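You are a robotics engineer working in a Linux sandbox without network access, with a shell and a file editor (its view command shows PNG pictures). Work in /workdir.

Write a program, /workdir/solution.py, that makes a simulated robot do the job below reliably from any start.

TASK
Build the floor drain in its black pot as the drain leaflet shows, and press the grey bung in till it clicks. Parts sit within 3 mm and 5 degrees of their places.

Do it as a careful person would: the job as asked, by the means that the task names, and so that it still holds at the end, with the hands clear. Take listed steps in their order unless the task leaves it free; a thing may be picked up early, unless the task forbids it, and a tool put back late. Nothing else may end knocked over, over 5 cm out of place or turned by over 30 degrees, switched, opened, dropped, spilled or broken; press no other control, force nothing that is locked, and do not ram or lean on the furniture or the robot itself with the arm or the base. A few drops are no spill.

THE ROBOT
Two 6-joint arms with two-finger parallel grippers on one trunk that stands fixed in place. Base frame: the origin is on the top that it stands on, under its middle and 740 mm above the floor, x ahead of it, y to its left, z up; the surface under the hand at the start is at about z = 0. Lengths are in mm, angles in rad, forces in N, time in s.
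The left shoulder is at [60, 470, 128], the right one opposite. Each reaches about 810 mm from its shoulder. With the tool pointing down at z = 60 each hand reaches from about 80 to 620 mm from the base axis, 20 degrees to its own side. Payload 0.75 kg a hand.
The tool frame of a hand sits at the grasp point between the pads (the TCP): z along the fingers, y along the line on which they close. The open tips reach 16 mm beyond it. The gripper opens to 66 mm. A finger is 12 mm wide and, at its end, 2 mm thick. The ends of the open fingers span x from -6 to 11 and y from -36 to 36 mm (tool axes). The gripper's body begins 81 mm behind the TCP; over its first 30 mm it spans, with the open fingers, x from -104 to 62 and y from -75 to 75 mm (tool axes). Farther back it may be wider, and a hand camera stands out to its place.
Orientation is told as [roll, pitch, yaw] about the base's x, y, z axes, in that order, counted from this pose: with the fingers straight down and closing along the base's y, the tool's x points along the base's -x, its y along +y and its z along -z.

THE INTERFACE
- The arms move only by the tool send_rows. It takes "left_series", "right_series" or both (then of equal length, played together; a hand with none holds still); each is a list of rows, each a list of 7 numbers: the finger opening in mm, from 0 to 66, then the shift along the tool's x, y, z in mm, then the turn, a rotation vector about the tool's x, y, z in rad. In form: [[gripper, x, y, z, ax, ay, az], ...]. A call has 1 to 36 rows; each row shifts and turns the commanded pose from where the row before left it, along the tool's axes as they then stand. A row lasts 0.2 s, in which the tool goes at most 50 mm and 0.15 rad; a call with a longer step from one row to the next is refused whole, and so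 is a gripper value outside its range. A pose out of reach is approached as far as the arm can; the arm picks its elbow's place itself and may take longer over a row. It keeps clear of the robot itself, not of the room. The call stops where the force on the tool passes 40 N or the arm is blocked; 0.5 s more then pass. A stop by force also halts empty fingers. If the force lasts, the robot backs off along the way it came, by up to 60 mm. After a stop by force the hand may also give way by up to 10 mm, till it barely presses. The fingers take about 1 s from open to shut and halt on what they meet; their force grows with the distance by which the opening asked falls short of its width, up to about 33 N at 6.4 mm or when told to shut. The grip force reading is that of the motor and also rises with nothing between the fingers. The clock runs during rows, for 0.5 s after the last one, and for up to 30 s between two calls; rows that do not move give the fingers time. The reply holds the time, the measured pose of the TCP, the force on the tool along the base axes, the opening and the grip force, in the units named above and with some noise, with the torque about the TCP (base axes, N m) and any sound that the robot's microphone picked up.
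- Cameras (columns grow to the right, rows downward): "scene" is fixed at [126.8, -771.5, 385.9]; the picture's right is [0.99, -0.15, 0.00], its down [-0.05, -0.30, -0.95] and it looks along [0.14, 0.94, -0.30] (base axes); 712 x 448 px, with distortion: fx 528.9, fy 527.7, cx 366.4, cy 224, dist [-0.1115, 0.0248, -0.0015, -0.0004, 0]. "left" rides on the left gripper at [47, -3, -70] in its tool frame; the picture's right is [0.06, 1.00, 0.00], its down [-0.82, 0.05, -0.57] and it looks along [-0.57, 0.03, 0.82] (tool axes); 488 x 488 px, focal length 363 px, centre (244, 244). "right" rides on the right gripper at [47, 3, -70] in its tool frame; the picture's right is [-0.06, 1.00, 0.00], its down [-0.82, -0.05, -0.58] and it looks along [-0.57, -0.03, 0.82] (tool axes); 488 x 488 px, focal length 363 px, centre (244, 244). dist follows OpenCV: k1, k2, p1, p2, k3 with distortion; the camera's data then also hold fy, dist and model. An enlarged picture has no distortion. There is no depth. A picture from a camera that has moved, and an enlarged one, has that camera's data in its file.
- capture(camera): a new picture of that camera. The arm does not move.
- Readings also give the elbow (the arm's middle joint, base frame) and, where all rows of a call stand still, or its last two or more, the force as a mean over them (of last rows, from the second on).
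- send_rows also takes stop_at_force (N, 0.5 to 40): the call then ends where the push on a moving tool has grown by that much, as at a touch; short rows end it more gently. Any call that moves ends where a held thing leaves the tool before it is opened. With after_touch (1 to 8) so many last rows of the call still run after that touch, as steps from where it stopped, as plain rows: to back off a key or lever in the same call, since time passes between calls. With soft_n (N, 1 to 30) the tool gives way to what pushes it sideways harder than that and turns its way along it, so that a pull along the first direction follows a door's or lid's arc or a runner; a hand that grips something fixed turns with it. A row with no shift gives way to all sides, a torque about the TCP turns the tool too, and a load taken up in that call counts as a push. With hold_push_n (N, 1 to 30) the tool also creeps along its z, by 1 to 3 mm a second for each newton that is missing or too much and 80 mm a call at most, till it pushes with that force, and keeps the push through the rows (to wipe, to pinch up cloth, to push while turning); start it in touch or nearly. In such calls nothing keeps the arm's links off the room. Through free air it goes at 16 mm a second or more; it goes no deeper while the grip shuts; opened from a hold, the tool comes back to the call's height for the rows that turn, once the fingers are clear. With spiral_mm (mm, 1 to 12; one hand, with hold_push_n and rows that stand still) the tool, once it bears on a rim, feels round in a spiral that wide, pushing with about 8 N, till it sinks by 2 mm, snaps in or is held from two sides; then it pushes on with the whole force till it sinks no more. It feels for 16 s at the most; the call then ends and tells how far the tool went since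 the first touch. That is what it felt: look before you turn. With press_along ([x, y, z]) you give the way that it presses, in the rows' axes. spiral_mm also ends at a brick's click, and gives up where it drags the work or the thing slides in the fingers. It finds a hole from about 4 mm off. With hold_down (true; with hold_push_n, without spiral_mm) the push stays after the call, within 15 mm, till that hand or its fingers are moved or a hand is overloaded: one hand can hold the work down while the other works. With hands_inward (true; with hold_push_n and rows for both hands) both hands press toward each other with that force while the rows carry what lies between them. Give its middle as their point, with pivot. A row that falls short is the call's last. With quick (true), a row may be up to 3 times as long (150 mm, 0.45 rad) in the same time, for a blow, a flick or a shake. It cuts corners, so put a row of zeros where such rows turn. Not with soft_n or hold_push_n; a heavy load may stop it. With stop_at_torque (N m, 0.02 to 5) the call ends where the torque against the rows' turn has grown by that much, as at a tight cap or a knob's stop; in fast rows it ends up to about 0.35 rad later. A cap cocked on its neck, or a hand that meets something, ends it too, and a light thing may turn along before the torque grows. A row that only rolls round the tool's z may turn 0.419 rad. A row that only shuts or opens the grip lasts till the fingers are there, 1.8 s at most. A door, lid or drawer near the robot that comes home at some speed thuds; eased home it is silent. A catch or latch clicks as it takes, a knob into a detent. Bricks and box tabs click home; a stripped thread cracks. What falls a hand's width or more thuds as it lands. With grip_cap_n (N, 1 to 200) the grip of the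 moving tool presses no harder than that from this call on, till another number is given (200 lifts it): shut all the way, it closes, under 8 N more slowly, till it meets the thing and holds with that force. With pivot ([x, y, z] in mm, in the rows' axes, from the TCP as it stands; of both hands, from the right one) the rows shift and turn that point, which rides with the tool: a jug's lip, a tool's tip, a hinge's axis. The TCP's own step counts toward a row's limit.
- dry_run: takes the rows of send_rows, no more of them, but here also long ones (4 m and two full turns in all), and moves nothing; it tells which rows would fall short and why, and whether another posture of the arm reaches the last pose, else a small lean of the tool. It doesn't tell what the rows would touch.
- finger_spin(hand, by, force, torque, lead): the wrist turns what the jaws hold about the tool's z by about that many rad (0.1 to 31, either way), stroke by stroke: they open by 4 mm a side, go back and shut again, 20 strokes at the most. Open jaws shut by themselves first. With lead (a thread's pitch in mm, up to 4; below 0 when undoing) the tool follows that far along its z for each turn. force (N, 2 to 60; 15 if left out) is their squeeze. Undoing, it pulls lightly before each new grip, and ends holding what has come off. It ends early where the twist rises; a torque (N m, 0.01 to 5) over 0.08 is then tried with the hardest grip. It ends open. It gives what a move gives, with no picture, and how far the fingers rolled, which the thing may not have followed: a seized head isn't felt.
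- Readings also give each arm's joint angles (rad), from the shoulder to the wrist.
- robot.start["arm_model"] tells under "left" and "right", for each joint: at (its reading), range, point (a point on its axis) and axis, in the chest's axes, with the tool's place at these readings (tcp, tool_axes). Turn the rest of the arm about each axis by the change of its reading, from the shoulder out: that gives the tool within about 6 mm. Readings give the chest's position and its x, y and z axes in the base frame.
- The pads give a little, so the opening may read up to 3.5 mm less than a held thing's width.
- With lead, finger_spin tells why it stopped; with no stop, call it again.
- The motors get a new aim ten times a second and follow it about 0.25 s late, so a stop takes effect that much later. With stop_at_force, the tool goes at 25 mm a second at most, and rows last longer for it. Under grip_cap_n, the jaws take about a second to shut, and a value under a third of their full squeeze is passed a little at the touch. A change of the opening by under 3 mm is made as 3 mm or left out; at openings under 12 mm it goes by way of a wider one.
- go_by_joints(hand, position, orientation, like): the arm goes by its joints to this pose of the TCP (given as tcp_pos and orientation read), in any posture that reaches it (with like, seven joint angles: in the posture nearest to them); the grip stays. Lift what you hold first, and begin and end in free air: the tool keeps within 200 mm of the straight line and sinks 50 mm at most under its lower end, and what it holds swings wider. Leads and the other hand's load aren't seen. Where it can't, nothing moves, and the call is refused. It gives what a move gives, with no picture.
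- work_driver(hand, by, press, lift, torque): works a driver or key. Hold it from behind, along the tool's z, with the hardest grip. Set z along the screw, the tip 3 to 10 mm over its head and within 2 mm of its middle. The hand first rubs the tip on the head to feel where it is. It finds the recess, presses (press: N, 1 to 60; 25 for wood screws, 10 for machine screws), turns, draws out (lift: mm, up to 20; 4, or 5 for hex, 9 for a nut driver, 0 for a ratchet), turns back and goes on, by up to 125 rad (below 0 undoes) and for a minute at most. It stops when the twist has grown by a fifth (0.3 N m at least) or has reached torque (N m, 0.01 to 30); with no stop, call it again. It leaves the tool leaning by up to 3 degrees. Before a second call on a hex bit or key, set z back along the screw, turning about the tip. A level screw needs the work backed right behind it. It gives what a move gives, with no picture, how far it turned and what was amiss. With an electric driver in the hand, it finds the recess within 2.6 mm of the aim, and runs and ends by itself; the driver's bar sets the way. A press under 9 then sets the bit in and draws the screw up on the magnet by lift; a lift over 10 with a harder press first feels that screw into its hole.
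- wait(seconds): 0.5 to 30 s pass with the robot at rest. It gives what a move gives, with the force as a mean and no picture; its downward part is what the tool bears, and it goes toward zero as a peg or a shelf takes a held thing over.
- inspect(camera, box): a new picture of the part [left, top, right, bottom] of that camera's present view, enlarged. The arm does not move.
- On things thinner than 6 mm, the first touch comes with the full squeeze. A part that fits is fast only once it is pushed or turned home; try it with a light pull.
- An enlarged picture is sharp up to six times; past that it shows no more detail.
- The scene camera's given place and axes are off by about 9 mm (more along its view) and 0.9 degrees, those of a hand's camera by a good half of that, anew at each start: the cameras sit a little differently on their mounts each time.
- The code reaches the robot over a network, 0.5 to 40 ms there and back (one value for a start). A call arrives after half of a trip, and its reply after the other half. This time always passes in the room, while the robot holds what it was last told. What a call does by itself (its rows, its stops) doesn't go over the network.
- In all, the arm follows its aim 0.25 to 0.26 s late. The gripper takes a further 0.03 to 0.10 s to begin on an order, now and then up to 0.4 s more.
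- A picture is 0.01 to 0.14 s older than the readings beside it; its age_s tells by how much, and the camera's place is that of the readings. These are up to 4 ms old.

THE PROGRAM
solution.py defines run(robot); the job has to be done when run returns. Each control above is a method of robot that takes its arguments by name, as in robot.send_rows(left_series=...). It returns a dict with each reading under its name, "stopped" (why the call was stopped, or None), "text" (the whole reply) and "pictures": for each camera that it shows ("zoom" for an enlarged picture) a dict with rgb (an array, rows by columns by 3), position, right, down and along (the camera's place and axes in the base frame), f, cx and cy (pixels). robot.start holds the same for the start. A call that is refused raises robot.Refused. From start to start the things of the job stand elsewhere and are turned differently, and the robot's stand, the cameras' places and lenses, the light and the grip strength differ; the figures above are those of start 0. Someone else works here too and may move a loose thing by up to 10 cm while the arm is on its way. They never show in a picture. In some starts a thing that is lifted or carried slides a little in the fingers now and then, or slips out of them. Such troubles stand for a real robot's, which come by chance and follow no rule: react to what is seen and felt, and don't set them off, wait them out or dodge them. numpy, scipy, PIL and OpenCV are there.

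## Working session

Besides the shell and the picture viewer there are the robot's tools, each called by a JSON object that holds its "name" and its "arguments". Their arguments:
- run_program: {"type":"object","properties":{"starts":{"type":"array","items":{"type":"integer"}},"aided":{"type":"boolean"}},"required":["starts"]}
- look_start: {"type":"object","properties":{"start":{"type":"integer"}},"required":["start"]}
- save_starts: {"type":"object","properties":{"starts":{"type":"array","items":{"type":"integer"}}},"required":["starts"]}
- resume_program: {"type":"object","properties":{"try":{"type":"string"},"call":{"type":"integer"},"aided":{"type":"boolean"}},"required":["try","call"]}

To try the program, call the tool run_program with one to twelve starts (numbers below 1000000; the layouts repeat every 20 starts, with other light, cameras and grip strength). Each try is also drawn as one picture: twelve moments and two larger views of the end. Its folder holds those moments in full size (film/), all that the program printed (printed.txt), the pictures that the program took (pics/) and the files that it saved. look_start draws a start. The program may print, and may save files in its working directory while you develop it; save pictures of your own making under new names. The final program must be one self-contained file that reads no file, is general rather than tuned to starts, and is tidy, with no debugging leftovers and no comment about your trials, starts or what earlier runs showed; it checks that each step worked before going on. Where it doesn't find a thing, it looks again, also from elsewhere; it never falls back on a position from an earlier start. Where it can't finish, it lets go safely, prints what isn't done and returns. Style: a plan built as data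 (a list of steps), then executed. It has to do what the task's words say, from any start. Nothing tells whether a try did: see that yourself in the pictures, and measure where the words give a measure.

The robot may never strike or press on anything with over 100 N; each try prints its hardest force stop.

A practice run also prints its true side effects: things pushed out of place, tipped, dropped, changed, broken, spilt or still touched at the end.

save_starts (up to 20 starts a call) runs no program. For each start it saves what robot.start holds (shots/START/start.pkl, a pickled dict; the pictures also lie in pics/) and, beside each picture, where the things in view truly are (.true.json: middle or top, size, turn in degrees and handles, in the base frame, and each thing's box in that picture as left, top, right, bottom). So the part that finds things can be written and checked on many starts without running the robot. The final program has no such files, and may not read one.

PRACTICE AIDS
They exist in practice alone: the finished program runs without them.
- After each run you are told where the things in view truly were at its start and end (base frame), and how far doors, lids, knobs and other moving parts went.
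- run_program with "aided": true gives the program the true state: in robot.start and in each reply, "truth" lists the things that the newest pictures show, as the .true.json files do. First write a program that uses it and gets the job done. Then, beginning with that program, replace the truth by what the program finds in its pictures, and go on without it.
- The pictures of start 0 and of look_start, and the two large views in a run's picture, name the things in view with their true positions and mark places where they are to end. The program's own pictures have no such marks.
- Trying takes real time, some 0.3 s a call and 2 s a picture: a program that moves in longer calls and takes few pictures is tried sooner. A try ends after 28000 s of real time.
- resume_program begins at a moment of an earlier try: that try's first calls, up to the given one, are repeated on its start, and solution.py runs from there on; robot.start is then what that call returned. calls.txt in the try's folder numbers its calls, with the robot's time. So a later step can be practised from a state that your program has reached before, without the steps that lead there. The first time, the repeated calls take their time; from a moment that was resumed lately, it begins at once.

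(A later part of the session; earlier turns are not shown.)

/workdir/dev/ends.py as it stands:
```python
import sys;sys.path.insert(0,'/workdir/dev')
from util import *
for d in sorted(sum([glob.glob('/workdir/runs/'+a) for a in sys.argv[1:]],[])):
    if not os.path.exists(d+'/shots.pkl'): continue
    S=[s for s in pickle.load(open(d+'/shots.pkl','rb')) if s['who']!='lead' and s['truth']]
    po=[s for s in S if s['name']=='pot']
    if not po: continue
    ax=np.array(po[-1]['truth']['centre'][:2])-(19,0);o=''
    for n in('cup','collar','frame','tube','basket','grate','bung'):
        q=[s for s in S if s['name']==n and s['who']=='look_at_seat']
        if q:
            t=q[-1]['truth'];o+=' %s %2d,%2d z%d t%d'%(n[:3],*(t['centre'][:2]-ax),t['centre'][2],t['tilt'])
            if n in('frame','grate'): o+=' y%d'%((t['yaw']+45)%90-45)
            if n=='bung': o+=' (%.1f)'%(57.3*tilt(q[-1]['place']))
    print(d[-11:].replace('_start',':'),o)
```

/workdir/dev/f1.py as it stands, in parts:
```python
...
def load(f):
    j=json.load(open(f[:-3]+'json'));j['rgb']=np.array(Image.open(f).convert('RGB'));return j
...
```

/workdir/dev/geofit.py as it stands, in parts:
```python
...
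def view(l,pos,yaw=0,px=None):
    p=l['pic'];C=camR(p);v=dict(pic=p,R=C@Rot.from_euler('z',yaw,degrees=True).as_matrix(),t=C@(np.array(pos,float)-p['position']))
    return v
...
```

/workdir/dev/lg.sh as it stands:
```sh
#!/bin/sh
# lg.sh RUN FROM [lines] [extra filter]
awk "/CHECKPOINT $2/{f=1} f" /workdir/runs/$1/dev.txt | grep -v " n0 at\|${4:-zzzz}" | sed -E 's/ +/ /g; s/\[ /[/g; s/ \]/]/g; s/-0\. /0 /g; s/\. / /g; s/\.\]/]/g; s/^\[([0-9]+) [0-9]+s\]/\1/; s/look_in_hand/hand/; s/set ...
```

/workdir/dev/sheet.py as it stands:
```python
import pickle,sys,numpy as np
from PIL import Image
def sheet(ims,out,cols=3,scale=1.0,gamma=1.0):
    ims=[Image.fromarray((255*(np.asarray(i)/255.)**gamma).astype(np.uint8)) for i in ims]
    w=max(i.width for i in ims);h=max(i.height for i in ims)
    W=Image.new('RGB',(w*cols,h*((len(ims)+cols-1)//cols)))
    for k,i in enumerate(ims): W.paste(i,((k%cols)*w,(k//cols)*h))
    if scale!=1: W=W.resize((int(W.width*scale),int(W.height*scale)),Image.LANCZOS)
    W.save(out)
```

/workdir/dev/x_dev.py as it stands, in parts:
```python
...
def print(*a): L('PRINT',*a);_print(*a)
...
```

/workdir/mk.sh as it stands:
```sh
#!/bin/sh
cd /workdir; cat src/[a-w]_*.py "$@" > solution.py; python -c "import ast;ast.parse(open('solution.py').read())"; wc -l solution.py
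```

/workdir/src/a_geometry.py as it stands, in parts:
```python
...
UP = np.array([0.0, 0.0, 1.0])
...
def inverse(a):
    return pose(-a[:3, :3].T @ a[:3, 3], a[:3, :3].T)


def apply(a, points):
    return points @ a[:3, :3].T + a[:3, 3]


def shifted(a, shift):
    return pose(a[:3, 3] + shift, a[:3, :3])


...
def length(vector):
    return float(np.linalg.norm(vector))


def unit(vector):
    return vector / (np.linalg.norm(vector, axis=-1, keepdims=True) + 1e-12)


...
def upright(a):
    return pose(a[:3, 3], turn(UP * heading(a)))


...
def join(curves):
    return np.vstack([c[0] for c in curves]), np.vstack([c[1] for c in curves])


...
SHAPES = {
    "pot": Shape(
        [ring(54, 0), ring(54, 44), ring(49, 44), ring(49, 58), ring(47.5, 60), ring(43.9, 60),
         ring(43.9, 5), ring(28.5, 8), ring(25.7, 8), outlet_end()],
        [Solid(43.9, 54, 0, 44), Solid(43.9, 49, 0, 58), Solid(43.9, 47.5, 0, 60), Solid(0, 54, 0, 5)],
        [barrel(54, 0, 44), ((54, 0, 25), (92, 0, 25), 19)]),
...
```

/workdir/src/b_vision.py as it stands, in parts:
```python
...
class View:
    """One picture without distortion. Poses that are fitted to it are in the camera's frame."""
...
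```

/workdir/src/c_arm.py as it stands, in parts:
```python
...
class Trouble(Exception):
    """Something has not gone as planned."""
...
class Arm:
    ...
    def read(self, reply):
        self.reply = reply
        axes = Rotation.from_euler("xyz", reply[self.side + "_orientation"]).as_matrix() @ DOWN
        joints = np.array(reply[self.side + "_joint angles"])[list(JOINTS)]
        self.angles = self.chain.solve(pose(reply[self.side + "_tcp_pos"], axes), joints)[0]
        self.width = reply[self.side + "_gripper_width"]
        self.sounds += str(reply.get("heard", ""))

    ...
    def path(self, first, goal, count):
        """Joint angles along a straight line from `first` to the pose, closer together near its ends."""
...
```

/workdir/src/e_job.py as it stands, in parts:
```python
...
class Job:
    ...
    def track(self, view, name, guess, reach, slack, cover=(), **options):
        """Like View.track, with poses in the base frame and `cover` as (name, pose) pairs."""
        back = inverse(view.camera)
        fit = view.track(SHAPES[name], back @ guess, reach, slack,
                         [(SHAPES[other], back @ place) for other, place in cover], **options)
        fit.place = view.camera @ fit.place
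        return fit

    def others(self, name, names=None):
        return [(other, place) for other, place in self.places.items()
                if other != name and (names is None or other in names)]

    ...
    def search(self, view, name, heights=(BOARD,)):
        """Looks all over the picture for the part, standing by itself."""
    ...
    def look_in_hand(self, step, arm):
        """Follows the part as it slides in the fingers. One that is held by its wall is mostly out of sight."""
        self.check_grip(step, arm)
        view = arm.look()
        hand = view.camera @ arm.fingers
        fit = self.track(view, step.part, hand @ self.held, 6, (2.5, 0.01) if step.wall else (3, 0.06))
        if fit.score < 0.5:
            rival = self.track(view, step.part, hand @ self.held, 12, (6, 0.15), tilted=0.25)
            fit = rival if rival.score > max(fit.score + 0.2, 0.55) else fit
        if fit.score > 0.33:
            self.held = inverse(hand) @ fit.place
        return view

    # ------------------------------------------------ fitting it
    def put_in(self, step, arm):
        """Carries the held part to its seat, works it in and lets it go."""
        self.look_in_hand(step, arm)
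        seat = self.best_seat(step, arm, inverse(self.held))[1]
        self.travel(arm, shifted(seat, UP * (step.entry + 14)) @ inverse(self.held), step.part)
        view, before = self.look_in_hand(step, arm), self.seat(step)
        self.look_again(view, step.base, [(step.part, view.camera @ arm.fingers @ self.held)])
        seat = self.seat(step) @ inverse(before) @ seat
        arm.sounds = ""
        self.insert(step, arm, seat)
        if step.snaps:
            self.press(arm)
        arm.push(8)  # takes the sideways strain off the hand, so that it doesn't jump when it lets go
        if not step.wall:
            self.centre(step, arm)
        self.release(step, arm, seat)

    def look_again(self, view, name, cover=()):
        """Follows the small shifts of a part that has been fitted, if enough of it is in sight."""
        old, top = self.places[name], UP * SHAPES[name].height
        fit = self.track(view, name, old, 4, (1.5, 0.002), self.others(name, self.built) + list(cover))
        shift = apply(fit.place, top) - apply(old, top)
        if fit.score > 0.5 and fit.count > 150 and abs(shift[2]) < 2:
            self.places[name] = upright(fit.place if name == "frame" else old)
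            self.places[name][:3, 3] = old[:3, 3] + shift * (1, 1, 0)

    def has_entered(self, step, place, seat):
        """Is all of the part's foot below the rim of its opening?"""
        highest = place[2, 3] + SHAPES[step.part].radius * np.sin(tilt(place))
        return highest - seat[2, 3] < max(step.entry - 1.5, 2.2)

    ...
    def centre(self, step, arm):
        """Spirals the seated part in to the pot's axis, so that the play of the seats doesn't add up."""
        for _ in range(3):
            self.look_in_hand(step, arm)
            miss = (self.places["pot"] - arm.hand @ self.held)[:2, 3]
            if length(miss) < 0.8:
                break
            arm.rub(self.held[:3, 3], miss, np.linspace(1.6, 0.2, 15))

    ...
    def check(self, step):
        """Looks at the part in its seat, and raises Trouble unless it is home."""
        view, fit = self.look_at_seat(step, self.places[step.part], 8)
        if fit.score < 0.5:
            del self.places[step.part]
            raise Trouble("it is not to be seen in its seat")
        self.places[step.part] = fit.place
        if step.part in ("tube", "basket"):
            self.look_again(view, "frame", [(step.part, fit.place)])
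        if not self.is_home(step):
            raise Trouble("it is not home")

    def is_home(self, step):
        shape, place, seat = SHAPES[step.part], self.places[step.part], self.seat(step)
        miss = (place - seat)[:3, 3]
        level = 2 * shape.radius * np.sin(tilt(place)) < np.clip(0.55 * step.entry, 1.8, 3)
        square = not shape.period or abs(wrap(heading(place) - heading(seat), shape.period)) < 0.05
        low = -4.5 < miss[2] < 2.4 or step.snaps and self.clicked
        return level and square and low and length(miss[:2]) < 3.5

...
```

```bash
cd /workdir/dev; cat > k10.py <<'E'
from util import *
import collections
TZ={'cup':15,'collar':54,'frame':55.6,'tube':28,'basket':67,'grate':87.4,'bung':93.4}
E=collections.defaultdict(list)
for d in sorted(glob.glob('/workdir/runs/0[12]*_start*')):
    if int(d.split('/')[-1][:3]) not in(19,21,23,24) or not os.path.exists(d+'/ck_grate.pkl') or d.endswith('024_start44'): continue
    S=[s for s in pickle.load(open(d+'/shots.pkl','rb')) if s['who']!='lead' and s.get('truth')]
    pot=pickle.load(open(d+'/ck_cup.pkl','rb'))['places']['pot'];po=[s for s in S if s['name']=='pot']
    ax=np.array(po[0]['truth']['centre'][:2])-(19,0);off=pot[:2,3]-ax
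    for n in list(TZ)+['pot']:
        for who in('look_in_hand','look_at_seat','look_again'):
            if n=='pot': ok=[s for s in po if who=='look_again' and s['score']>0.5]
            else: ok=[s for s in S if s['name']==n and s['who']==who and s['truth']['tilt']<2 and abs(s['truth']['foot_top_z'][0]-TZ[n])<1.1 and s['score']>0.5]
            for s in ok[-1:]:
                m=apply(s['place'],UP*SHAPES[n].height/2);t=ax if n=='pot' else np.array(s['truth']['centre'][:2])
                e=m[:2]-t-off;r=unit((s['camera'][:3,3]-m)[:2])
                E[who,n].append([*e,e@r,e[0]*-r[1]+e[1]*r[0],*(t-ax),*(m[:2]-pot[:2,3])])
for k in sorted(E):
    a=np.array(E[k]);print('%-13s %-6s n%2d'%(*k,len(a)),'err xy',a[:,:2].mean(0),'sd',a[:,:2].std(0),'toward cam/side',a[:,2:4].mean(0),'| true off',a[:,4:6].mean(0),'sd',a[:,4:6].std(0),'| est off',a[:,6:].mean(0),a[:,6:].std(0))
E
python k10.py | sed -E 's/ +/ /g; s/\[ /[/g'
```

```text
look_again frame n23 err xy [-1.38 -0.29] sd [1.76 0.81] toward cam/side [0.34 -1.19] | true off [-0.43 0.57] sd [0.71 0.77] | est off [-1.81 0.27] [1.66 1.13]
look_again grate n24 err xy [-0.05 -0.47] sd [0.6 0.47] toward cam/side [0.48 0.1 ] | true off [-0.42 0.5 ] sd [0.86 0.76] | est off [-0.47 0.03] [0.87 0.83]
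look_again pot n27 err xy [0.16 0.36] sd [0.46 0.51] toward cam/side [0.2 -0.17] | true off [0. 0.] sd [0. 0.] | est off [0.16 0.36] [0.46 0.51]
look_again tube n27 err xy [-0.09 -0.36] sd [0.41 0.43] toward cam/side [0.36 0.09] | true off [-0.15 0.81] sd [1.04 1.12] | est off [-0.23 0.45] [1.05 0.98]
look_at_seat basket n27 err xy [0.15 -0.17] sd [0.56 0.44] toward cam/side [0.06 0.22] | true off [-0.44 0.15] sd [1.03 0.85] | est off [-0.3 -0.02] [1.06 0.92]
look_at_seat bung n23 err xy [-0.02 -0.29] sd [0.68 0.61] toward cam/side [0.22 0.11] | true off [-0.13 0.48] sd [1.03 0.97] | est off [-0.15 0.19] [1. 1.05]
look_at_seat collar n27 err xy [-0.06 0.1 ] sd [0.46 0.37] toward cam/side [0.1 0.01] | true off [0.11 0.07] sd [0.31 0.47] | est off [0.05 0.17] [0.55 0.49]
look_at_seat cup n27 err xy [-0.05 -0.1 ] sd [0.42 0.51] toward cam/side [0.21 0.08] | true off [-0.07 0.37] sd [0.47 0.48] | est off [-0.12 0.27] [0.47 0.63]
look_at_seat frame n27 err xy [0.02 0.05] sd [0.52 0.45] toward cam/side [0.03 -0.04] | true off [-0.63 0.78] sd [0.62 0.63] | est off [-0.61 0.83] [0.76 0.73]
look_at_seat grate n24 err xy [-0.05 -0.52] sd [0.64 0.49] toward cam/side [0.47 0.18] | true off [-0.42 0.5 ] sd [0.86 0.76] | est off [-0.46 -0.02] [0.96 0.81]
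look_at_seat tube n27 err xy [-0.17 -0.43] sd [0.4 0.51] toward cam/side [0.45 0.05] | true off [-0.15 0.81] sd [1.04 1.12] | est off [-0.31 0.38] [1.01 1.04]
look_in_hand basket n13 err xy [0.15 -0.09] sd [0.39 0.36] toward cam/side [0.07 0.18] | true off [-0.08 0.31] sd [0.62 0.99] | est off [0.07 0.22] [0.68 0.86]
look_in_hand bung n17 err xy [0.15 -0.12] sd [0.3 0.36] toward cam/side [-0.02 0.23] | true off [-0.24 0.35] sd [0.64 0.59] | est off [-0.09 0.24] [0.61 0.75]
look_in_hand collar n12 err xy [1.4 0.36] sd [1.79 0.61] toward cam/side [0.35 -1.03] | true off [-81.17 265.67] sd [31.69 38.87] | est off [-79.77 266.02] [30.88 38.49]
look_in_hand cup n27 err xy [-0.13 -0.07] sd [0.5 0.42] toward cam/side [0.14 0.01] | true off [-0.04 0.33] sd [0.43 0.54] | est off [-0.16 0.27] [0.54 0.61]
look_in_hand grate n24 err xy [0.01 -0.27] sd [0.52 0.32] toward cam/side [0.25 0.04] | true off [-0.17 0.58] sd [0.9 0.7] | est off [-0.15 0.31] [0.84 0.72]
look_in_hand tube n24 err xy [-0. -0.38] sd [0.46 0.38] toward cam/side [0.35 0.16] | true off [-0.21 0.75] sd [0.91 1.13] | est off [-0.21 0.37] [0.98 1.03]
```

```bash
cd /workdir; cat > dev/k11.py <<'E'
import sys,glob,re
for d in sorted(sum([glob.glob('/workdir/runs/'+a) for a in sys.argv[1:]],[])):
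    o={};part=None;on=False
    for l in open(d+'/dev.txt'):
        m=re.search(r'STEP (\w+)',l)
        if m: part=m[1];on=False
        if re.search(r'push 8 ',l): on=True;o[part]=''
        m=re.search(r'rub \(array\(\[(.*?)\]\).*moved \[\s*(\S+)\s+(\S+)',l)
        if on and m: o[part]+=' [%s>%s,%s]'%(m[1].replace(' ',''),m[2],m[3])
        m=re.search(r'look_at_seat.* T\[(\d+), (-?\d+)',l)
        if m and part in o: o[part]+=' T%s,%s'%(m[1][-1],m[2][-1])
    print(d[-2:],' | '.join(k[:3]+o[k] for k in('tube','grate') if k in o))
E
python dev/k11.py '024*' | cut -c1-230
```

```text
32 tub [1.1,0.3>-0.4,-0.3] [1.7,0.7>0.,1.6] [1.3,-1.1>0.1,-0.4] T8,1 | gra [-0.,0.9>1.,1.4] [-1.1,-0.5>-1.4,-1.2] [0.5,0.7>0.8,1.] T0,1
38 tub [0.5,2.5>1.3,2.1] [-1.,0.2>-0.1,0.2] [-0.8,-0.>0.1,-0.1] T1,3 | gra [-1.6,-0.7>-1.4,-2.4] [-0.,1.7>-0.2,1.2] T9,1
39 tub [-0.5,-1.5>0.2,-0.8] [-0.7,-0.6>-0.2,-0.4] T2,2 | gra [-2.4,-0.6>-0.8,-0.8] [-1.4,0.2>-0.3,-0.2] [-1.1,0.3>-0.4,-0.1] T0,0
40 tub [3.1,2.3>1.9,0.6] [0.6,1.5>0.9,1.5] T1,1 | gra [0.8,1.1>0.2,0.5] [0.6,0.6>0.7,0.6] T1,1
41 tub T0,2
42 tub T9,9 | gra [-1.3,-0.8>-0.7,-1.4] [-0.6,0.7>0.1,0.6] T9,0
44 tub T1,1
45 tub [1.7,1.>0.5,0.5] T0,1 | gra [-0.9,-0.2>-0.9,-1.] [0.,0.8>-0.,1.] T0,2
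46 tub [1.,0.5>-0.3,-0.5] [1.4,1.2>1.,1.4] T0,1 | gra T9,1
47 tub [-1.2,1.1>-0.1,-0.] [-1.,0.9>0.3,0.3] [-1.1,0.4>-0.3,-0.2] T1,0 | gra T9,0
48 tub [-1.1,-0.5>0.,-0.1] [-1.1,-0.4>-0.3,-0.6] T1,1 | gra T0,0
49 tub [0.9,1.5>-0.2,0.2] [1.3,1.3>0.5,1.] T0,0 | gra [0.9,0.1>0.3,-0.9] [0.5,1.>0.3,0.8] T0,0
```

```bash
cd /workdir/dev; cat > k12.py <<'E'
from util import *
import collections
def vw(s):
    v=View(s['pic']);v.free=np.unpackbits(s['free'])[:v.free.size].reshape(v.free.shape);v.camera=s['camera'];return v
E=collections.defaultdict(list)
for d in sorted(glob.glob('/workdir/runs/0[12]*_start*')):
    if int(d.split('/')[-1][:3]) not in(19,21,23,24) or not os.path.exists(d+'/ck_grate.pkl') or d.endswith('024_start44'): continue
    S=[s for s in pickle.load(open(d+'/shots.pkl','rb')) if s['who']!='lead' and s.get('truth')]
    pot=pickle.load(open(d+'/ck_cup.pkl','rb'))['places']['pot'];po=[s for s in S if s['name']=='pot']
    ax=np.array(po[0]['truth']['centre'][:2])-(19,0);off=pot[:2,3]-ax
    chk={s['n']:s for s in S if s['who']=='look_at_seat'}
    for s in S:
        if s['who']=='look_again' and s['name']=='frame' and s['n'] in chk:
            t=np.array(s['truth']['centre'][:2])+off;top=UP*36;c=chk[s['n']]
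            old=apply(s['guess'],top)[:2];new=apply(s['place'],top);z=pot[2,3]+45.8+36;ray=s['camera'][:3,3]-new;fixed=(new+ray/ray[2]*(z-new[2]))[:2]
            E[c['name']].append([s['score'],length(old-t),length(new[:2]-t),length(fixed-t),length(c['place'][:2,3]-t),length(pot[:2,3]-t),length((fixed+c['place'][:2,3])/2-t)])
for k,a in E.items():
    a=np.array(a);print(k,len(a),'score',np.percentile(a[:,0],[0,25,50,75]))
    for j,n in enumerate(['old','new','new on ray','the part','pot axis','mean(new on ray,part)']): print('   %-22s rms %.2f max %.1f'%(n,np.sqrt((a[:,j+1]**2).mean()),a[:,j+1].max()),' low-score rms %.2f'%np.sqrt((a[a[:,0]<.5,j+1]**2).mean()))
E
python k12.py
```

```text
tube 27 score [0.35 0.48 0.6  0.69]
   old                    rms 0.89 max 1.7  low-score rms 0.90
   new                    rms 0.82 max 1.9  low-score rms 0.99
   new on ray             rms 0.77 max 1.9  low-score rms 0.84
   the part               rms 1.08 max 2.1  low-score rms 1.03
   pot axis               rms 1.47 max 2.2  low-score rms 1.52
   mean(new on ray,part)  rms 0.85 max 1.8  low-score rms 0.82
basket 27 score [0.36 0.49 0.65 0.73]
   old                    rms 0.96 max 2.0  low-score rms 0.97
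   new                    rms 0.87 max 1.6  low-score rms 0.93
   new on ray             rms 0.90 max 1.6  low-score rms 1.07
   the part               rms 1.28 max 1.9  low-score rms 1.32
   pot axis               rms 1.32 max 2.2  low-score rms 1.41
   mean(new on ray,part)  rms 1.00 max 1.6  low-score rms 1.08
```

```bash
cd /workdir; python - <<'E'
def sub(p,*pairs):
    s=open(p).read()
    for a,b in pairs:
        assert a in s,(p,a)
        s=s.replace(a,b)
    open(p,'w').write(s)
s=open('src/e_job.py').read()
a=s.index("    def look_again(self");b=s.index("    def has_entered(")
s=s[:a]+s[b:]
open('src/e_job.py','w').write(s)
sub('src/e_job.py',
 ("""        view, before = self.look_in_hand(step, arm), self.seat(step)
        self.look_again(view, step.base, [(step.part, view.camera @ arm.fingers @ self.held)])
        seat = self.seat(step) @ inverse(before) @ seat
""","        self.look_in_hand(step, arm)\n"),
 ("            self.held = inverse(hand) @ fit.place\n        return view\n","            self.held = inverse(hand) @ fit.place\n"),
 ("""        if step.part in ("tube", "basket"):
            self.look_again(view, "frame", [(step.part, fit.place)])
        if not self.is_home(step):
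            raise Trouble("it is not home")
""","""        if "frame" in self.built and "grate" not in self.built + [step.part]:
            self.follow_frame(view, step.part)
        if not self.is_home(step):
            raise Trouble("it is not home")

    def follow_frame(self, view, inset):
        \"\"\"The frame shifts and turns a little while parts are worked into it.\"\"\"
        old = self.places["frame"]
        fit = self.track(view, "frame", old, 4, (1.5, 0.002), self.others("frame", self.built + [inset]))
        shift = (fit.place - old)[:3, 3]
        if fit.score > 0.45 and fit.count > 150 and abs(shift[2]) < 2:
            self.places["frame"] = shifted(upright(fit.place), -UP * shift[2])
"""),
 ("""        for _ in range(3):
            self.look_in_hand(step, arm)
            miss = (self.places["pot"] - arm.hand @ self.held)[:2, 3]
            if length(miss) < 0.8:""","""        for _ in range(5):
            self.look_in_hand(step, arm)
            miss = (self.places["pot"] - arm.hand @ self.held)[:2, 3]
            if length(miss) < 0.7:"""))
E
cat >> dev/x_dev.py <<'E'
E
sed -i "s/po=\[s for s in S if s\['name'\]=='pot'\]/po=[1]/; s/ax=np.array(po\[-1\]\['truth'\]\['centre'\]\[:2\])-(19,0)/ax=np.array([[x['centre'][:2] for x in json.load(open(glob.glob('\/workdir\/shots\/%d\/pics\/*scene.true.json'%(int(d.split('start')[1])%20))[0])) if x['name']=='drain pot'][0]][0])-(19,0)/" dev/ends.py; python dev/ends.py '024_start38'; ./mk.sh dev/x_dev.py
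```

```text
1425 solution.pyTraceback (most recent call last):
  File "/workdir/dev/ends.py", line 8, in <module>
    ax=np.array([[x['centre'][:2] for x in json.load(open(glob.glob('/workdir/shots/%d/pics/*scene.true.json'%(int(d.split('start')[1])%20))[0])) if x['name']=='drain pot'][0]][0])-(19,0);o=''
                                                                                                                                                     ~^^^^^^^^
TypeError: string indices must be integers, not 'str'
```

{"name": "run_program", "arguments": {"starts": [38,41,44,50,51,52,53,54], "aided": true}}

```text
start 38: the program ran to its end; ended at 566 s after 367 calls; force stops 0; side effects: none; picture: runs/025_start38/film.png
truly, at the start (base frame, mm): trap cup middle [117.0, 193.0, 29.0], turned 97.0 degrees; rubber collar middle [210.0, 295.0, 18.0], turned -90.0 degrees; square frame middle [370.0, 250.0, 28.0], turned -90.0 degrees; dip tube middle [205.0, -85.0, 40.0], turned -90.0 degrees; hair basket middle [195.0, -210.0, 19.0], turned -90.0 degrees; steel grate middle [365.0, -95.0, 26.0], turned -90.0 degrees; hose bung middle [312.0, -248.0, 25.0], turned 43.0 degrees; drain pot middle [279.0, 50.0, 40.0], turned -90.0 degrees; drain board middle [290.0, 50.0, 13.0], turned -90.0 degrees; drain leaflet middle [564.0, 28.0, 133.0], turned -89.0 degrees; microfibre cloth middle [359.0, -433.0, 20.0], its own corners [[332.0, -333.0, 3.0], [339.0, -473.0, 2.0], [327.0, -526.0, 27.0], [450.0, -321.0, 2.0]], 31% lying open
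truly, at the end (base frame, mm): trap cup middle [260.0, 50.0, 38.0], turned 132.0 degrees; square frame middle [259.0, 49.0, 74.0], turned 180.0 degrees; dip tube middle [259.0, 50.0, 57.0], turned -79.0 degrees; hair basket middle [258.0, 50.0, 76.0], turned -79.0 degrees; steel grate middle [258.0, 49.0, 96.0], turned -90.0 degrees; hose bung middle [258.0, 49.0, 109.0], turned 125.0 degrees; microfibre cloth middle [359.0, -433.0, 20.0], its own corners [[332.0, -333.0, 3.0], [339.0, -473.0, 2.0], [327.0, -526.0, 27.0], [450.0, -321.0, 2.0]], 31% lying open; drain pot middle [279.0, 50.0, 40.0], turned -90.0 degrees; drain board middle [290.0, 50.0, 13.0], turned -90.0 degrees
The drain is built and its bung has clicked in.

start 41: the program ran to its end; ended at 538 s after 354 calls; force stops 0; side effects: none; picture: runs/025_start41/film.png
truly, at the start (base frame, mm): trap cup middle [203.0, 155.0, 33.0], turned 146.0 degrees; rubber collar middle [212.0, 272.0, 18.0], turned -100.0 degrees; square frame middle [420.0, 200.0, 28.0], turned -90.0 degrees; dip tube middle [255.0, -135.0, 40.0], turned -90.0 degrees; hair basket middle [245.0, -260.0, 19.0], turned -90.0 degrees; steel grate middle [388.0, -159.0, 26.0], turned -99.0 degrees; hose bung middle [197.0, 11.0, 25.0], turned -61.0 degrees; drain pot middle [329.0, 0.0, 40.0], turned -90.0 degrees; drain board middle [340.0, 0.0, 13.0], turned -90.0 degrees; drain leaflet middle [617.0, -3.0, 133.0], turned -90.0 degrees; microfibre cloth middle [409.0, -483.0, 20.0], its own corners [[382.0, -383.0, 3.0], [389.0, -523.0, 2.0], [377.0, -576.0, 27.0], [500.0, -371.0, 2.0]], 31% lying open
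truly, at the end (base frame, mm): trap cup middle [310.0, 1.0, 38.0], turned 149.0 degrees; square frame middle [310.0, 0.0, 74.0], turned -180.0 degrees; dip tube middle [310.0, 1.0, 57.0], turned -80.0 degrees; steel grate middle [309.0, 0.0, 96.0], turned -90.0 degrees; hose bung middle [309.0, 0.0, 109.0], turned 9.0 degrees; microfibre cloth middle [409.0, -483.0, 20.0], its own corners [[382.0, -383.0, 3.0], [389.0, -523.0, 2.0], [377.0, -576.0, 27.0], [500.0, -371.0, 2.0]], 31% lying open; drain pot middle [329.0, 0.0, 40.0], turned -90.0 degrees
The drain is built and its bung has clicked in.

start 44: the program ran to its end; ended at 685 s after 451 calls; force stops 0; side effects: none; picture: runs/025_start44/film.png
truly, at the start (base frame, mm): trap cup middle [193.0, 151.0, 33.0], turned 26.0 degrees; rubber collar middle [222.0, 314.0, 18.0], turned -95.0 degrees; square frame middle [420.0, 250.0, 28.0], turned -90.0 degrees; dip tube middle [255.0, -85.0, 40.0], turned -90.0 degrees; hair basket middle [245.0, -210.0, 19.0], turned -90.0 degrees; steel grate middle [415.0, -95.0, 26.0], turned -90.0 degrees; hose bung middle [334.0, -235.0, 25.0], turned 87.0 degrees; drain pot middle [329.0, 50.0, 40.0], turned -90.0 degrees; drain board middle [340.0, 50.0, 13.0], turned -90.0 degrees; drain leaflet middle [618.0, -13.0, 133.0], turned -91.0 degrees; microfibre cloth middle [409.0, -433.0, 20.0], its own corners [[382.0, -333.0, 3.0], [389.0, -473.0, 2.0], [377.0, -526.0, 27.0], [500.0, -321.0, 2.0]], 31% lying open
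truly, at the end (base frame, mm): trap cup middle [309.0, 51.0, 38.0], turned 25.0 degrees; square frame middle [310.0, 51.0, 74.0], turned -179.0 degrees; dip tube middle [310.0, 52.0, 57.0], turned -80.0 degrees; steel grate middle [310.0, 51.0, 96.0], turned -89.0 degrees; hose bung middle [310.0, 51.0, 109.0], turned 110.0 degrees; microfibre cloth middle [409.0, -433.0, 20.0], its own corners [[382.0, -333.0, 3.0], [389.0, -473.0, 2.0], [377.0, -526.0, 27.0], [500.0, -321.0, 2.0]], 31% lying open; drain pot middle [329.0, 50.0, 40.0], turned -90.0 degrees; drain board middle [340.0, 50.0, 13.0], turned -90.0 degrees
The grate: it does not go in.
The drain is built and its bung has clicked in.

start 50: the program ran to its end; ended at 575 s after 385 calls; force stops 0; side effects: none; picture: runs/025_start50/film.png
truly, at the start (base frame, mm): trap cup middle [118.0, 78.0, 29.0], turned -32.0 degrees; rubber collar middle [227.0, 394.0, 16.0], turned -78.0 degrees; square frame middle [288.0, 215.0, 28.0], turned 116.0 degrees; dip tube middle [205.0, -85.0, 40.0], turned -90.0 degrees; hair basket middle [195.0, -210.0, 19.0], turned -90.0 degrees; steel grate middle [365.0, -95.0, 26.0], turned -90.0 degrees; hose bung middle [411.0, -224.0, 25.0], turned 25.0 degrees; drain pot middle [279.0, 50.0, 40.0], turned -90.0 degrees; drain board middle [290.0, 50.0, 13.0], turned -90.0 degrees; drain leaflet middle [566.0, 53.0, 133.0], turned -90.0 degrees; microfibre cloth middle [359.0, -433.0, 20.0], its own corners [[332.0, -333.0, 3.0], [339.0, -473.0, 2.0], [327.0, -526.0, 27.0], [450.0, -321.0, 2.0]], 31% lying open
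truly, at the end (base frame, mm): trap cup middle [260.0, 49.0, 38.0], turned 90.0 degrees; square frame middle [261.0, 50.0, 74.0], turned 90.0 degrees; dip tube middle [262.0, 49.0, 57.0], turned -90.0 degrees; steel grate middle [262.0, 51.0, 96.0], turned -90.0 degrees; hose bung middle [262.0, 51.0, 109.0], turned 104.0 degrees; microfibre cloth middle [359.0, -433.0, 20.0], its own corners [[332.0, -333.0, 3.0], [339.0, -473.0, 2.0], [327.0, -526.0, 27.0], [450.0, -321.0, 2.0]], 31% lying open; drain pot middle [279.0, 50.0, 40.0], turned -90.0 degrees; drain board middle [290.0, 50.0, 13.0], turned -90.0 degrees
The frame: it is no longer where it was seen.
The drain is built and its bung has clicked in.

start 51: the program ran to its end; ended at 569 s after 379 calls; force stops 0; side effects: none; picture: runs/025_start51/film.png
truly, at the start (base frame, mm): trap cup middle [164.0, -36.0, 28.0], turned -171.0 degrees; rubber collar middle [209.0, 192.0, 18.0], turned 160.0 degrees; square frame middle [420.0, 200.0, 28.0], turned -90.0 degrees; dip tube middle [255.0, -135.0, 40.0], turned -90.0 degrees; hair basket middle [245.0, -260.0, 19.0], turned -90.0 degrees; steel grate middle [415.0, -145.0, 26.0], turned -90.0 degrees; hose bung middle [439.0, -271.0, 25.0], turned 121.0 degrees; drain pot middle [329.0, 0.0, 40.0], turned -90.0 degrees; drain board middle [340.0, 0.0, 13.0], turned -90.0 degrees; drain leaflet middle [610.0, 0.0, 133.0], turned -90.0 degrees; microfibre cloth middle [409.0, -483.0, 20.0], its own corners [[382.0, -383.0, 3.0], [389.0, -523.0, 2.0], [377.0, -576.0, 27.0], [500.0, -371.0, 2.0]], 31% lying open
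truly, at the end (base frame, mm): trap cup middle [309.0, 0.0, 38.0], turned 152.0 degrees; square frame middle [309.0, 0.0, 74.0], turned -90.0 degrees; dip tube middle [309.0, -1.0, 57.0], turned -68.0 degrees; steel grate middle [309.0, 0.0, 96.0], turned -89.0 degrees; hose bung middle [309.0, 0.0, 109.0], turned 140.0 degrees; microfibre cloth middle [409.0, -483.0, 20.0], its own corners [[382.0, -383.0, 3.0], [389.0, -523.0, 2.0], [377.0, -576.0, 27.0], [500.0, -371.0, 2.0]], 31% lying open; drain pot middle [329.0, 0.0, 40.0], turned -90.0 degrees
The drain is built and its bung has clicked in.

start 52: the program ran to its end; ended at 550 s after 358 calls; force stops 0; side effects: none; picture: runs/025_start52/film.png
truly, at the start (base frame, mm): trap cup middle [156.0, 114.0, 33.0], turned 85.0 degrees; rubber collar middle [164.0, 250.0, 18.0], turned 66.0 degrees; square frame middle [358.0, 209.0, 28.0], turned -85.0 degrees; dip tube middle [205.0, -85.0, 40.0], turned -90.0 degrees; hair basket middle [195.0, -210.0, 19.0], turned -90.0 degrees; steel grate middle [356.0, -133.0, 26.0], turned -23.0 degrees; hose bung middle [235.0, -300.0, 15.0], turned -16.0 degrees; drain pot middle [279.0, 50.0, 40.0], turned -90.0 degrees; drain board middle [290.0, 50.0, 13.0], turned -90.0 degrees; drain leaflet middle [560.0, 50.0, 133.0], turned -90.0 degrees; microfibre cloth middle [359.0, -433.0, 20.0], its own corners [[332.0, -333.0, 3.0], [339.0, -473.0, 2.0], [327.0, -526.0, 27.0], [450.0, -321.0, 2.0]], 31% lying open
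truly, at the end (base frame, mm): trap cup middle [261.0, 50.0, 38.0], turned 42.0 degrees; square frame middle [260.0, 51.0, 74.0], turned -89.0 degrees; dip tube middle [260.0, 50.0, 57.0], turned -90.0 degrees; steel grate middle [260.0, 50.0, 96.0], turned 1.0 degrees; hose bung middle [260.0, 50.0, 109.0], turned 34.0 degrees; microfibre cloth middle [359.0, -433.0, 20.0], its own corners [[332.0, -333.0, 3.0], [339.0, -473.0, 2.0], [327.0, -526.0, 27.0], [450.0, -321.0, 2.0]], 31% lying open; drain pot middle [279.0, 50.0, 40.0], turned -90.0 degrees; drain board middle [290.0, 50.0, 13.0], turned -90.0 degrees
The drain is built and its bung has clicked in.

start 53: the program ran to its end; ended at 599 s after 387 calls; force stops 0; side effects: none; picture: runs/025_start53/film.png
truly, at the start (base frame, mm): trap cup middle [124.0, 171.0, 33.0], turned 109.0 degrees; rubber collar middle [166.0, 315.0, 18.0], turned 115.0 degrees; square frame middle [320.0, 200.0, 28.0], turned -90.0 degrees; dip tube middle [155.0, -135.0, 40.0], turned -90.0 degrees; hair basket middle [145.0, -260.0, 19.0], turned -90.0 degrees; steel grate middle [315.0, -145.0, 26.0], turned -90.0 degrees; hose bung middle [232.0, -277.0, 25.0], turned -132.0 degrees; drain pot middle [229.0, 0.0, 40.0], turned -90.0 degrees; drain board middle [240.0, 0.0, 13.0], turned -90.0 degrees; drain leaflet middle [510.0, -18.0, 133.0], turned -90.0 degrees; microfibre cloth middle [309.0, -483.0, 20.0], its own corners [[282.0, -383.0, 3.0], [289.0, -523.0, 2.0], [277.0, -576.0, 27.0], [400.0, -371.0, 2.0]], 31% lying open
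truly, at the end (base frame, mm): trap cup middle [211.0, 1.0, 38.0], turned 110.0 degrees; square frame middle [212.0, 1.0, 74.0], turned -89.0 degrees; dip tube middle [212.0, 1.0, 57.0], turned -89.0 degrees; hair basket middle [211.0, 1.0, 76.0], turned -89.0 degrees; steel grate middle [212.0, 0.0, 96.0], turned -89.0 degrees; hose bung middle [212.0, 1.0, 109.0], turned -111.0 degrees; microfibre cloth middle [309.0, -483.0, 20.0], its own corners [[282.0, -383.0, 3.0], [289.0, -523.0, 2.0], [277.0, -576.0, 27.0], [400.0, -371.0, 2.0]], 31% lying open; drain pot middle [229.0, 0.0, 40.0], turned -90.0 degrees
The drain is built and its bung has clicked in.

start 54: the program ran to its end; ended at 544 s after 360 calls; force stops 0; side effects: none; picture: runs/025_start54/film.png
truly, at the start (base frame, mm): trap cup middle [205.0, -44.0, 33.0], turned 100.0 degrees; rubber collar middle [265.0, 306.0, 18.0], turned 159.0 degrees; square frame middle [420.0, 200.0, 28.0], turned -90.0 degrees; dip tube middle [255.0, -135.0, 40.0], turned -90.0 degrees; hair basket middle [245.0, -260.0, 19.0], turned -90.0 degrees; steel grate middle [415.0, -145.0, 26.0], turned -90.0 degrees; hose bung middle [393.0, -299.0, 25.0], turned -147.0 degrees; drain pot middle [329.0, 0.0, 40.0], turned -90.0 degrees; drain board middle [340.0, 0.0, 13.0], turned -90.0 degrees; drain leaflet middle [610.0, 0.0, 133.0], turned -90.0 degrees; microfibre cloth middle [409.0, -483.0, 20.0], its own corners [[382.0, -383.0, 3.0], [389.0, -523.0, 2.0], [377.0, -576.0, 27.0], [500.0, -371.0, 2.0]], 31% lying open
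truly, at the end (base frame, mm): trap cup middle [310.0, 0.0, 38.0], turned 120.0 degrees; square frame middle [309.0, 0.0, 74.0], turned -179.0 degrees; dip tube middle [310.0, 1.0, 57.0], turned -64.0 degrees; steel grate middle [310.0, 0.0, 96.0], turned -89.0 degrees; hose bung middle [310.0, 0.0, 109.0], turned -126.0 degrees; microfibre cloth middle [409.0, -483.0, 20.0], its own corners [[382.0, -383.0, 3.0], [389.0, -523.0, 2.0], [377.0, -576.0, 27.0], [500.0, -371.0, 2.0]], 31% lying open; drain pot middle [329.0, 0.0, 40.0], turned -90.0 degrees
The drain is built and its bung has clicked in.
```

```bash
cd /workdir; sh dev/lg.sh 025_start44 grate 200 'cand\|settle\|see hand\|look_in_hand\|move right' | sed -n '2,52p' | cut -c1-120; python dev/k11.py '025*' | cut -c1-260
```

```text
264 STEP grate right lean 0.15
267 see pick grate 0.69 n883 at [417.5 -97.5 18.3] tilt 0.4 yaw 0.4 moved [0.6 -0.6 0.4 -0.5 0.1 0.9] T[415, -95, 26] f1
270 see pick grate 0.72 n679 at [417.5 -96.9 18.6] tilt 0.4 yaw 0.4 moved [0 0.5 0.2 -0.1 -0.1 0] T[415, -95, 26] f18.0 
271 fing (60,) w 60.0 moved [-0.2 -0.7 -2.6 0 0.3 0.1] F [-1.0, -2.1, 0.0]
275 fing (0, 200) w 47.6 moved [0 0.1 -1.5 0 -0.1 -0] F [0.1, 0.6, 4.9]
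284 sink 9.3 w 47.6 moved [1.2 -0.4 -3.8 -0.2 0.1 -0.3] F [-2.8, -7.3, 4.2]
285 entered False entry 4.2 [0.9 -0.4 4.8 -0.4 0.1 -0.1]
286 rub (array([-0.6, 0.3]), 1.5) w 47.6 moved [0.3 0.6 -0.2 -0.1 0.1 0] F [-1.5, -1.7, 7.2]
287 entered False entry 4.2 [1.1 0.2 4.8 -0.3 0.2 0]
288 rub (array([-0.8, -0.1]), 2.2) w 47.6 moved [0.1 0.5 -0.5 0.1 0 -0.1] F [-2.1, -5.3, 2.3]
289 entered False entry 4.2 [1.2 0.6 4.8 -0.4 0.3 0.1]
290 rub (array([-0.9, -0.4]), 3.0) w 47.6 moved [-1.7 -1.2 -1.4 -0.3 0.7 0.3] F [3.3, 4.8, 7.9]
296 sink 6.9 w 47.6 moved [-0.5 0.1 -1.1 0.2 0.2 0] F [-1.6, -3.2, 5.9]
297 entered False entry 4.2 [-0.1 -0.1 4.9 -0.4 0 -0.2]
298 rub (array([0.1, 0.1]), 1.5) w 47.6 moved [0 0.5 -0.2 0.2 0.1 -0.2] F [-0.6, -3.9, 4.8]
299 entered False entry 4.2 [-0.1 0.4 4.7 -0.3 0.1 -0.2]
300 rub (array([0.1, -0.3]), 2.2) w 47.7 moved [0 0.3 0 -0.1 -0.1 -0] F [-1.2, -4.4, 5.4]
301 entered False entry 4.2 [-0.1 0.7 4.7 -0.4 0.2 -0.1]
302 rub (array([0.1, -0.5]), 3.0) w 47.7 moved [-0.2 0.2 0 0.1 -0.1 0] F [3.6, 5.8, 10.1]
310 sink 8.6 w 47.6 moved [-0.4 1.6 -3.1 0.2 0.2 -0.1] F [-1.6, -5.0, 2.4]
311 entered False entry 4.2 [-0.2 1.6 4.6 -0.4 0.1 -0.4]
312 rub (array([0.1, -1.1]), 1.5) w 47.6 moved [-0.4 0.3 0 -0.1 0 0.1] F [-5.1, -8.3, 0.8]
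313 entered False entry 4.2 [-0.5 1.9 4.6 -0.4 0.1 -0.2]
314 rub (array([0.4, -1.3]), 2.2) w 47.6 moved [-0.2 0 0.2 0 -0.1 -0] F [4.1, 6.2, 12.6]
315 entered False entry 4.2 [-0.7 1.9 4.9 -0.4 0 -0.1]
316 rub (array([0.5, -1.4]), 3.0) w 47.6 moved [-0.7 -1.5 -0.1 -0.5 0 -0] F [4.0, 6.3, 14.3]
321 sink 7.6 w 47.6 moved [-1.6 -1.4 -1.9 -0.6 0.2 0] F [-1.0, -4.8, 2.2]
322 entered False entry 4.2 [-1.2 -1.9 4.8 -0.4 0.1 0.3]
323 rub (array([0.8, 1.3]), 1.5) w 47.6 moved [0.6 2.4 0.1 0.7 -0.1 -0.1] F [1.1, -0.4, 3.5]
324 entered False entry 4.2 [-0.6 0.7 4.8 -0.4 0.2 0.3]
325 rub (array([0.4, -0.5]), 2.2) w 47.6 moved [-0.2 0.2 0 -0.1 -0.2 -0] F [0.8, 1.8, 6.1]
326 entered False entry 4.2 [-0.7 0.9 4.8 -0.4 0.1 0.3]
327 rub (array([0.5, -0.6]), 3.0) w 47.6 moved [0.3 0.2 0.1 0.1 -0.1 -0.1] F [5.1, 9.1, 12.8]
338 sink 6.9 w 47.6 moved [-0.9 -0.1 -1.2 -0.2 0.3 -0.1] F [-2.2, -5.2, 1.0]
339 entered False entry 4.2 [-0.9 -1.1 4.8 -0.3 0.2 0.1]
340 rub (array([0.6, 0.8]), 1.5) w 47.6 moved [2 1.7 -1.7 0.3 -0.3 -0.2] F [0.9, -0.7, 2.3]
341 entered False entry 4.2 [1.2 1 3.1 1.6 -0.2 0.3]
342 rub (array([-0.8, -0.7]), 2.2) w 47.6 moved [-0.5 -0.5 -0.3 -0.2 0.1 -0.2] F [1.3, 0.7, 2.2]
343 entered False entry 4.2 [0.6 0.4 2.9 1.6 0 0.4]
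344 rub (array([-0.5, -0.3]), 3.0) w 47.6 moved [-0.6 -1.4 -0.2 -0.3 0.3 0.1] F [-4.2, -8.3, -3.7]
345 PRINT The grate: it does not go in.
353 fing (60,) w 59.4 moved [1.9 -0.4 0.1 0.2 -0.2 -0.1] F [2.1, 1.2, 4.2]
355 fing (66.0,) w 65.6 moved [0.9 -0.2 1.5 0 -0.2 -0.4] F [2.9, 1.9, -1.9]
357 STEP grate right lean 0.15
360 see pick grate 0.68 n885 at [416.2 -97.4 18.3] tilt 0.4 yaw 0.2 moved [-1.3 -0.5 -0.2 -0.3 0.2 -0.2] T[414, -95, 26]
363 see pick grate 0.72 n677 at [416.4 -96.7 18.8] tilt 0.4 yaw 0.2 moved [0.2 0.7 0.5 -0.1 -0.1 0.1] T[414, -95, 26] f1
364 fing (60,) w 59.6 moved [0.1 0.1 -0.6 0 0 0] F [2.5, 1.3, 2.3]
368 fing (0, 200) w 47.6 moved [-0.2 0.1 -1.1 0 -0.1 -0] F [0.4, -0.4, 8.6]
383 sink 6.6 w 47.6 moved [0.5 0.7 -1.2 0 -0.2 0.4] F [-4.0, -7.7, 4.2]
384 entered False entry 4.2 [-0.3 0.5 4.7 -0.4 0.2 0.3]
385 rub (array([0.2, -0.4]), 1.5) w 47.6 moved [0.9 1.4 -0.1 0.4 -0.4 -0.1] F [-2.8, -5.0, 4.9]
38 tub [-1.2,0.7>0.1,-0.1] [-1.,0.7>-0.6,-0.6] [-0.1,1.4>0.4,1.1] T1,1 | gra [-1.2,0.6>0.,1.1] [-1.3,-0.6>-0.9,-1.] T9,1
41 tub [0.2,-0.7>0.4,-0.1] [-0.3,-0.7>-0.,-0.5] T1,1 | gra [-1.,-1.8>-1.4,-2.3] [0.6,0.6>0.5,-0.] T0,0
44 tub T9,1 | gra T9,1
50 tub [0.7,-0.6>-0.4,-0.7] [1.1,0.2>-0.,0.6] [1.,-0.5>1.1,-0.4] T0,0 | gra [1.1,-0.2>-0.2,-0.6] [1.3,0.4>1.6,1.] [-0.4,-0.6>-0.4,-0.9] T0,9
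51 tub [-0.5,-1.7>-0.7,-2.7] [0.3,1.3>0.2,1.2] T9,0 | gra [0.9,-0.3>-0.1,-1.1] [0.9,0.8>1.5,0.2] [-0.7,0.6>-0.1,0.9] T0,0
52 tub [0.8,1.3>-0.2,0.3] [1.1,1.>0.4,0.9] T0,1 | gra T0,0
53 tub [1.5,3.6>2.1,2.5] [-1.2,-0.1>0.1,-0.3] [-1.2,-0.>-0.6,-0.4] T1,0 | gra [-0.2,2.1>0.7,2.4] [-0.8,-0.4>0.1,0.4] [-0.9,-0.8>-0.6,-0.9] T1,0
54 tub T0,1 | gra [-2.2,1.>-1.2,-0.1] [-0.9,1.>0.,0.7] [-0.9,0.3>-1.2,-1.] [0.4,1.3>-0.4,1.8] [0.8,-0.5>0.4,-0.] T0,1
```

```bash
cd /workdir; for s in 38 50 53; do sh dev/lg.sh 025_start$s bung 200 'cand\|settle\|text' | awk '/push/{f=1} f' | sed -E 's/ tilt [0-9.]+ yaw [-0-9.]+ moved \[[^]]*\]//' | tail -13 | cut -c1-125; python - <<E
import pickle;print('pot',pickle.load(open('runs/025_start$s/ck_cup.pkl','rb'))['places']['pot'][:3,3].round(1))
E
done
```

```text
355 push 24 w 14.5 moved [0 -0.4 -3.6 0.1 0.1 -0] F [-1.3, -2.5, 11.9]
356 push 24 w 14.5 moved [0 -0.1 -0.1 -0.1 -0.1 0] F [3.6, 10.9, 21.2]
357 push 8 w 14.5 moved [-0.5 -1.2 -0.1 -0.1 0 -0] F [2.2, 7.3, 8.3]
358 see hand bung 0.56 n134 at [254.9 51.2 94.4] T[259, 49, 109] f94.0 y125.0 t0
359 rub (array([0.3, 2]), np.float64(1.6)) w 14.5 moved [0.4 1.5 0.1 0.5 0 -0.1] F [-1.2, -2.2, 2.0]
360 see hand bung 0.54 n134 at [255.6 52.9 94.6] T[259, 50, 109] f94.0 y125.0 t0
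361 fing (28,) w 28.4 moved [1.8 -0.4 0.2 0 -0.1 -0.1] F [-0.5, -3.5, 1.5]
362 move right [256.3 54.8 159.8] [-0.7 -1 -0.5 -0.1 0.1 0] F [-1.7, -3.3, -1.2]
363 fing (66.0,) w 66.1 moved [0.1 0.1 0 0.1 -0.1 -0] F [-2.1, -5.4, -1.1]
366 see look_at_seat bung 0.75 n217 at [254.3 51.4 92.9] T[258, 49, 109] f94.0 y125.0 t0
366 HOME bung True [-0.7 -1.6 -0.9] tilt 0.3 yaw -10.0
367 PRINT The drain is built and its bung has clicked in.
367 real 1003 s
pot [256.3  52.7   9.6]
373 push 24 w 14.4 moved [0 0 -0.1 -0.2 0 -0] F [-2.7, -6.5, 14.1]
374 push 29 w 14.4 moved [0 -0.1 -2.8 -0.1 -0.1 0] F [2.3, 4.6, 18.0]
375 push 34 w 14.4 moved [-0.1 -0.2 -1.9 -0.1 -0.1 0] F [1.6, 3.4, 25.2]
376 push 34 w 14.4 moved [0 -0.1 -0.8 0 0 0] F [2.2, 4.0, 27.0]
377 push 8 w 14.4 moved [-0.1 0.2 -0.1 0.1 0.1 0] F [-2.1, -4.2, -0.3]
378 see hand bung 0.71 n129 at [267.9 49.3 94.5] T[261, 49, 109] f94.0 y105.0 t0
379 fing (28,) w 27.5 moved [-2.2 -0.1 0.2 -0.1 0.3 0.2] F [1.9, 5.0, 8.0]
380 move right [263.5 53.1 160.4] [-1.3 -3.1 0.9 0.2 0 0] F [3.0, 5.1, 0.3]
381 fing (66.0,) w 65.6 moved [0.1 0.1 -6.2 -0.5 0.2 0] F [-0.6, -0.3, -2.3]
384 see look_at_seat bung 0.81 n220 at [268.6 51.1 94.2] T[262, 51, 109] f94.0 y104.0 t0
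384 HOME bung True [1.7 1.7 -0.3] tilt 0.2 yaw -10.0
385 PRINT The drain is built and its bung has clicked in.
385 real 967 s
pot [267.3  50.6  10.2]
375 push 29 w 14.5 moved [-0.1 0 -2.5 0 0.1 0] F [-0.3, 1.1, 21.0]
376 push 29 w 14.5 moved [0 -0.1 -0.3 0 0 0] F [0.4, 3.3, 23.1]
377 push 8 w 14.5 moved [0 -0.1 0 0 0.1 -0] F [0.5, 2.0, 12.6]
378 see hand bung 0.70 n128 at [206.4 1.1 93.9] T[211, 1, 110] f94.0 y-111.0 t2
379 rub (array([-1.1, -1.1]), np.float64(1.6)) w 14.5 moved [-0.6 -0.9 -0.2 -0.1 0.4 -0] F [1.8, 2.2, 11.4]
380 see hand bung 0.70 n129 at [205.9 0.6 94.1] T[211, 1, 110] f94.0 y-111.0 t2
381 fing (28,) w 27.2 moved [-3.4 0.9 -0.2 0 0.1 0.2] F [-0.5, 4.4, 10.4]
382 move right [203.2 5.1 159.6] [-0.2 0 -1.7 -0.2 0.3 0.1] F [-1.5, -4.3, -2.9]
383 fing (66.0,) w 65.5 moved [0 0.2 1 0.1 0 -0.1] F [-2.0, -3.6, -2.5]
386 see look_at_seat bung 0.79 n219 at [207.2 0.8 93.9] T[212, 1, 109] f94.0 y-111.0 t2
386 HOME bung True [0.9 0.1 0.3] tilt 1.6 yaw 20.0
387 PRINT The drain is built and its bung has clicked in.
387 real 1070 s
pot [205.5   0.4   9.5]
```

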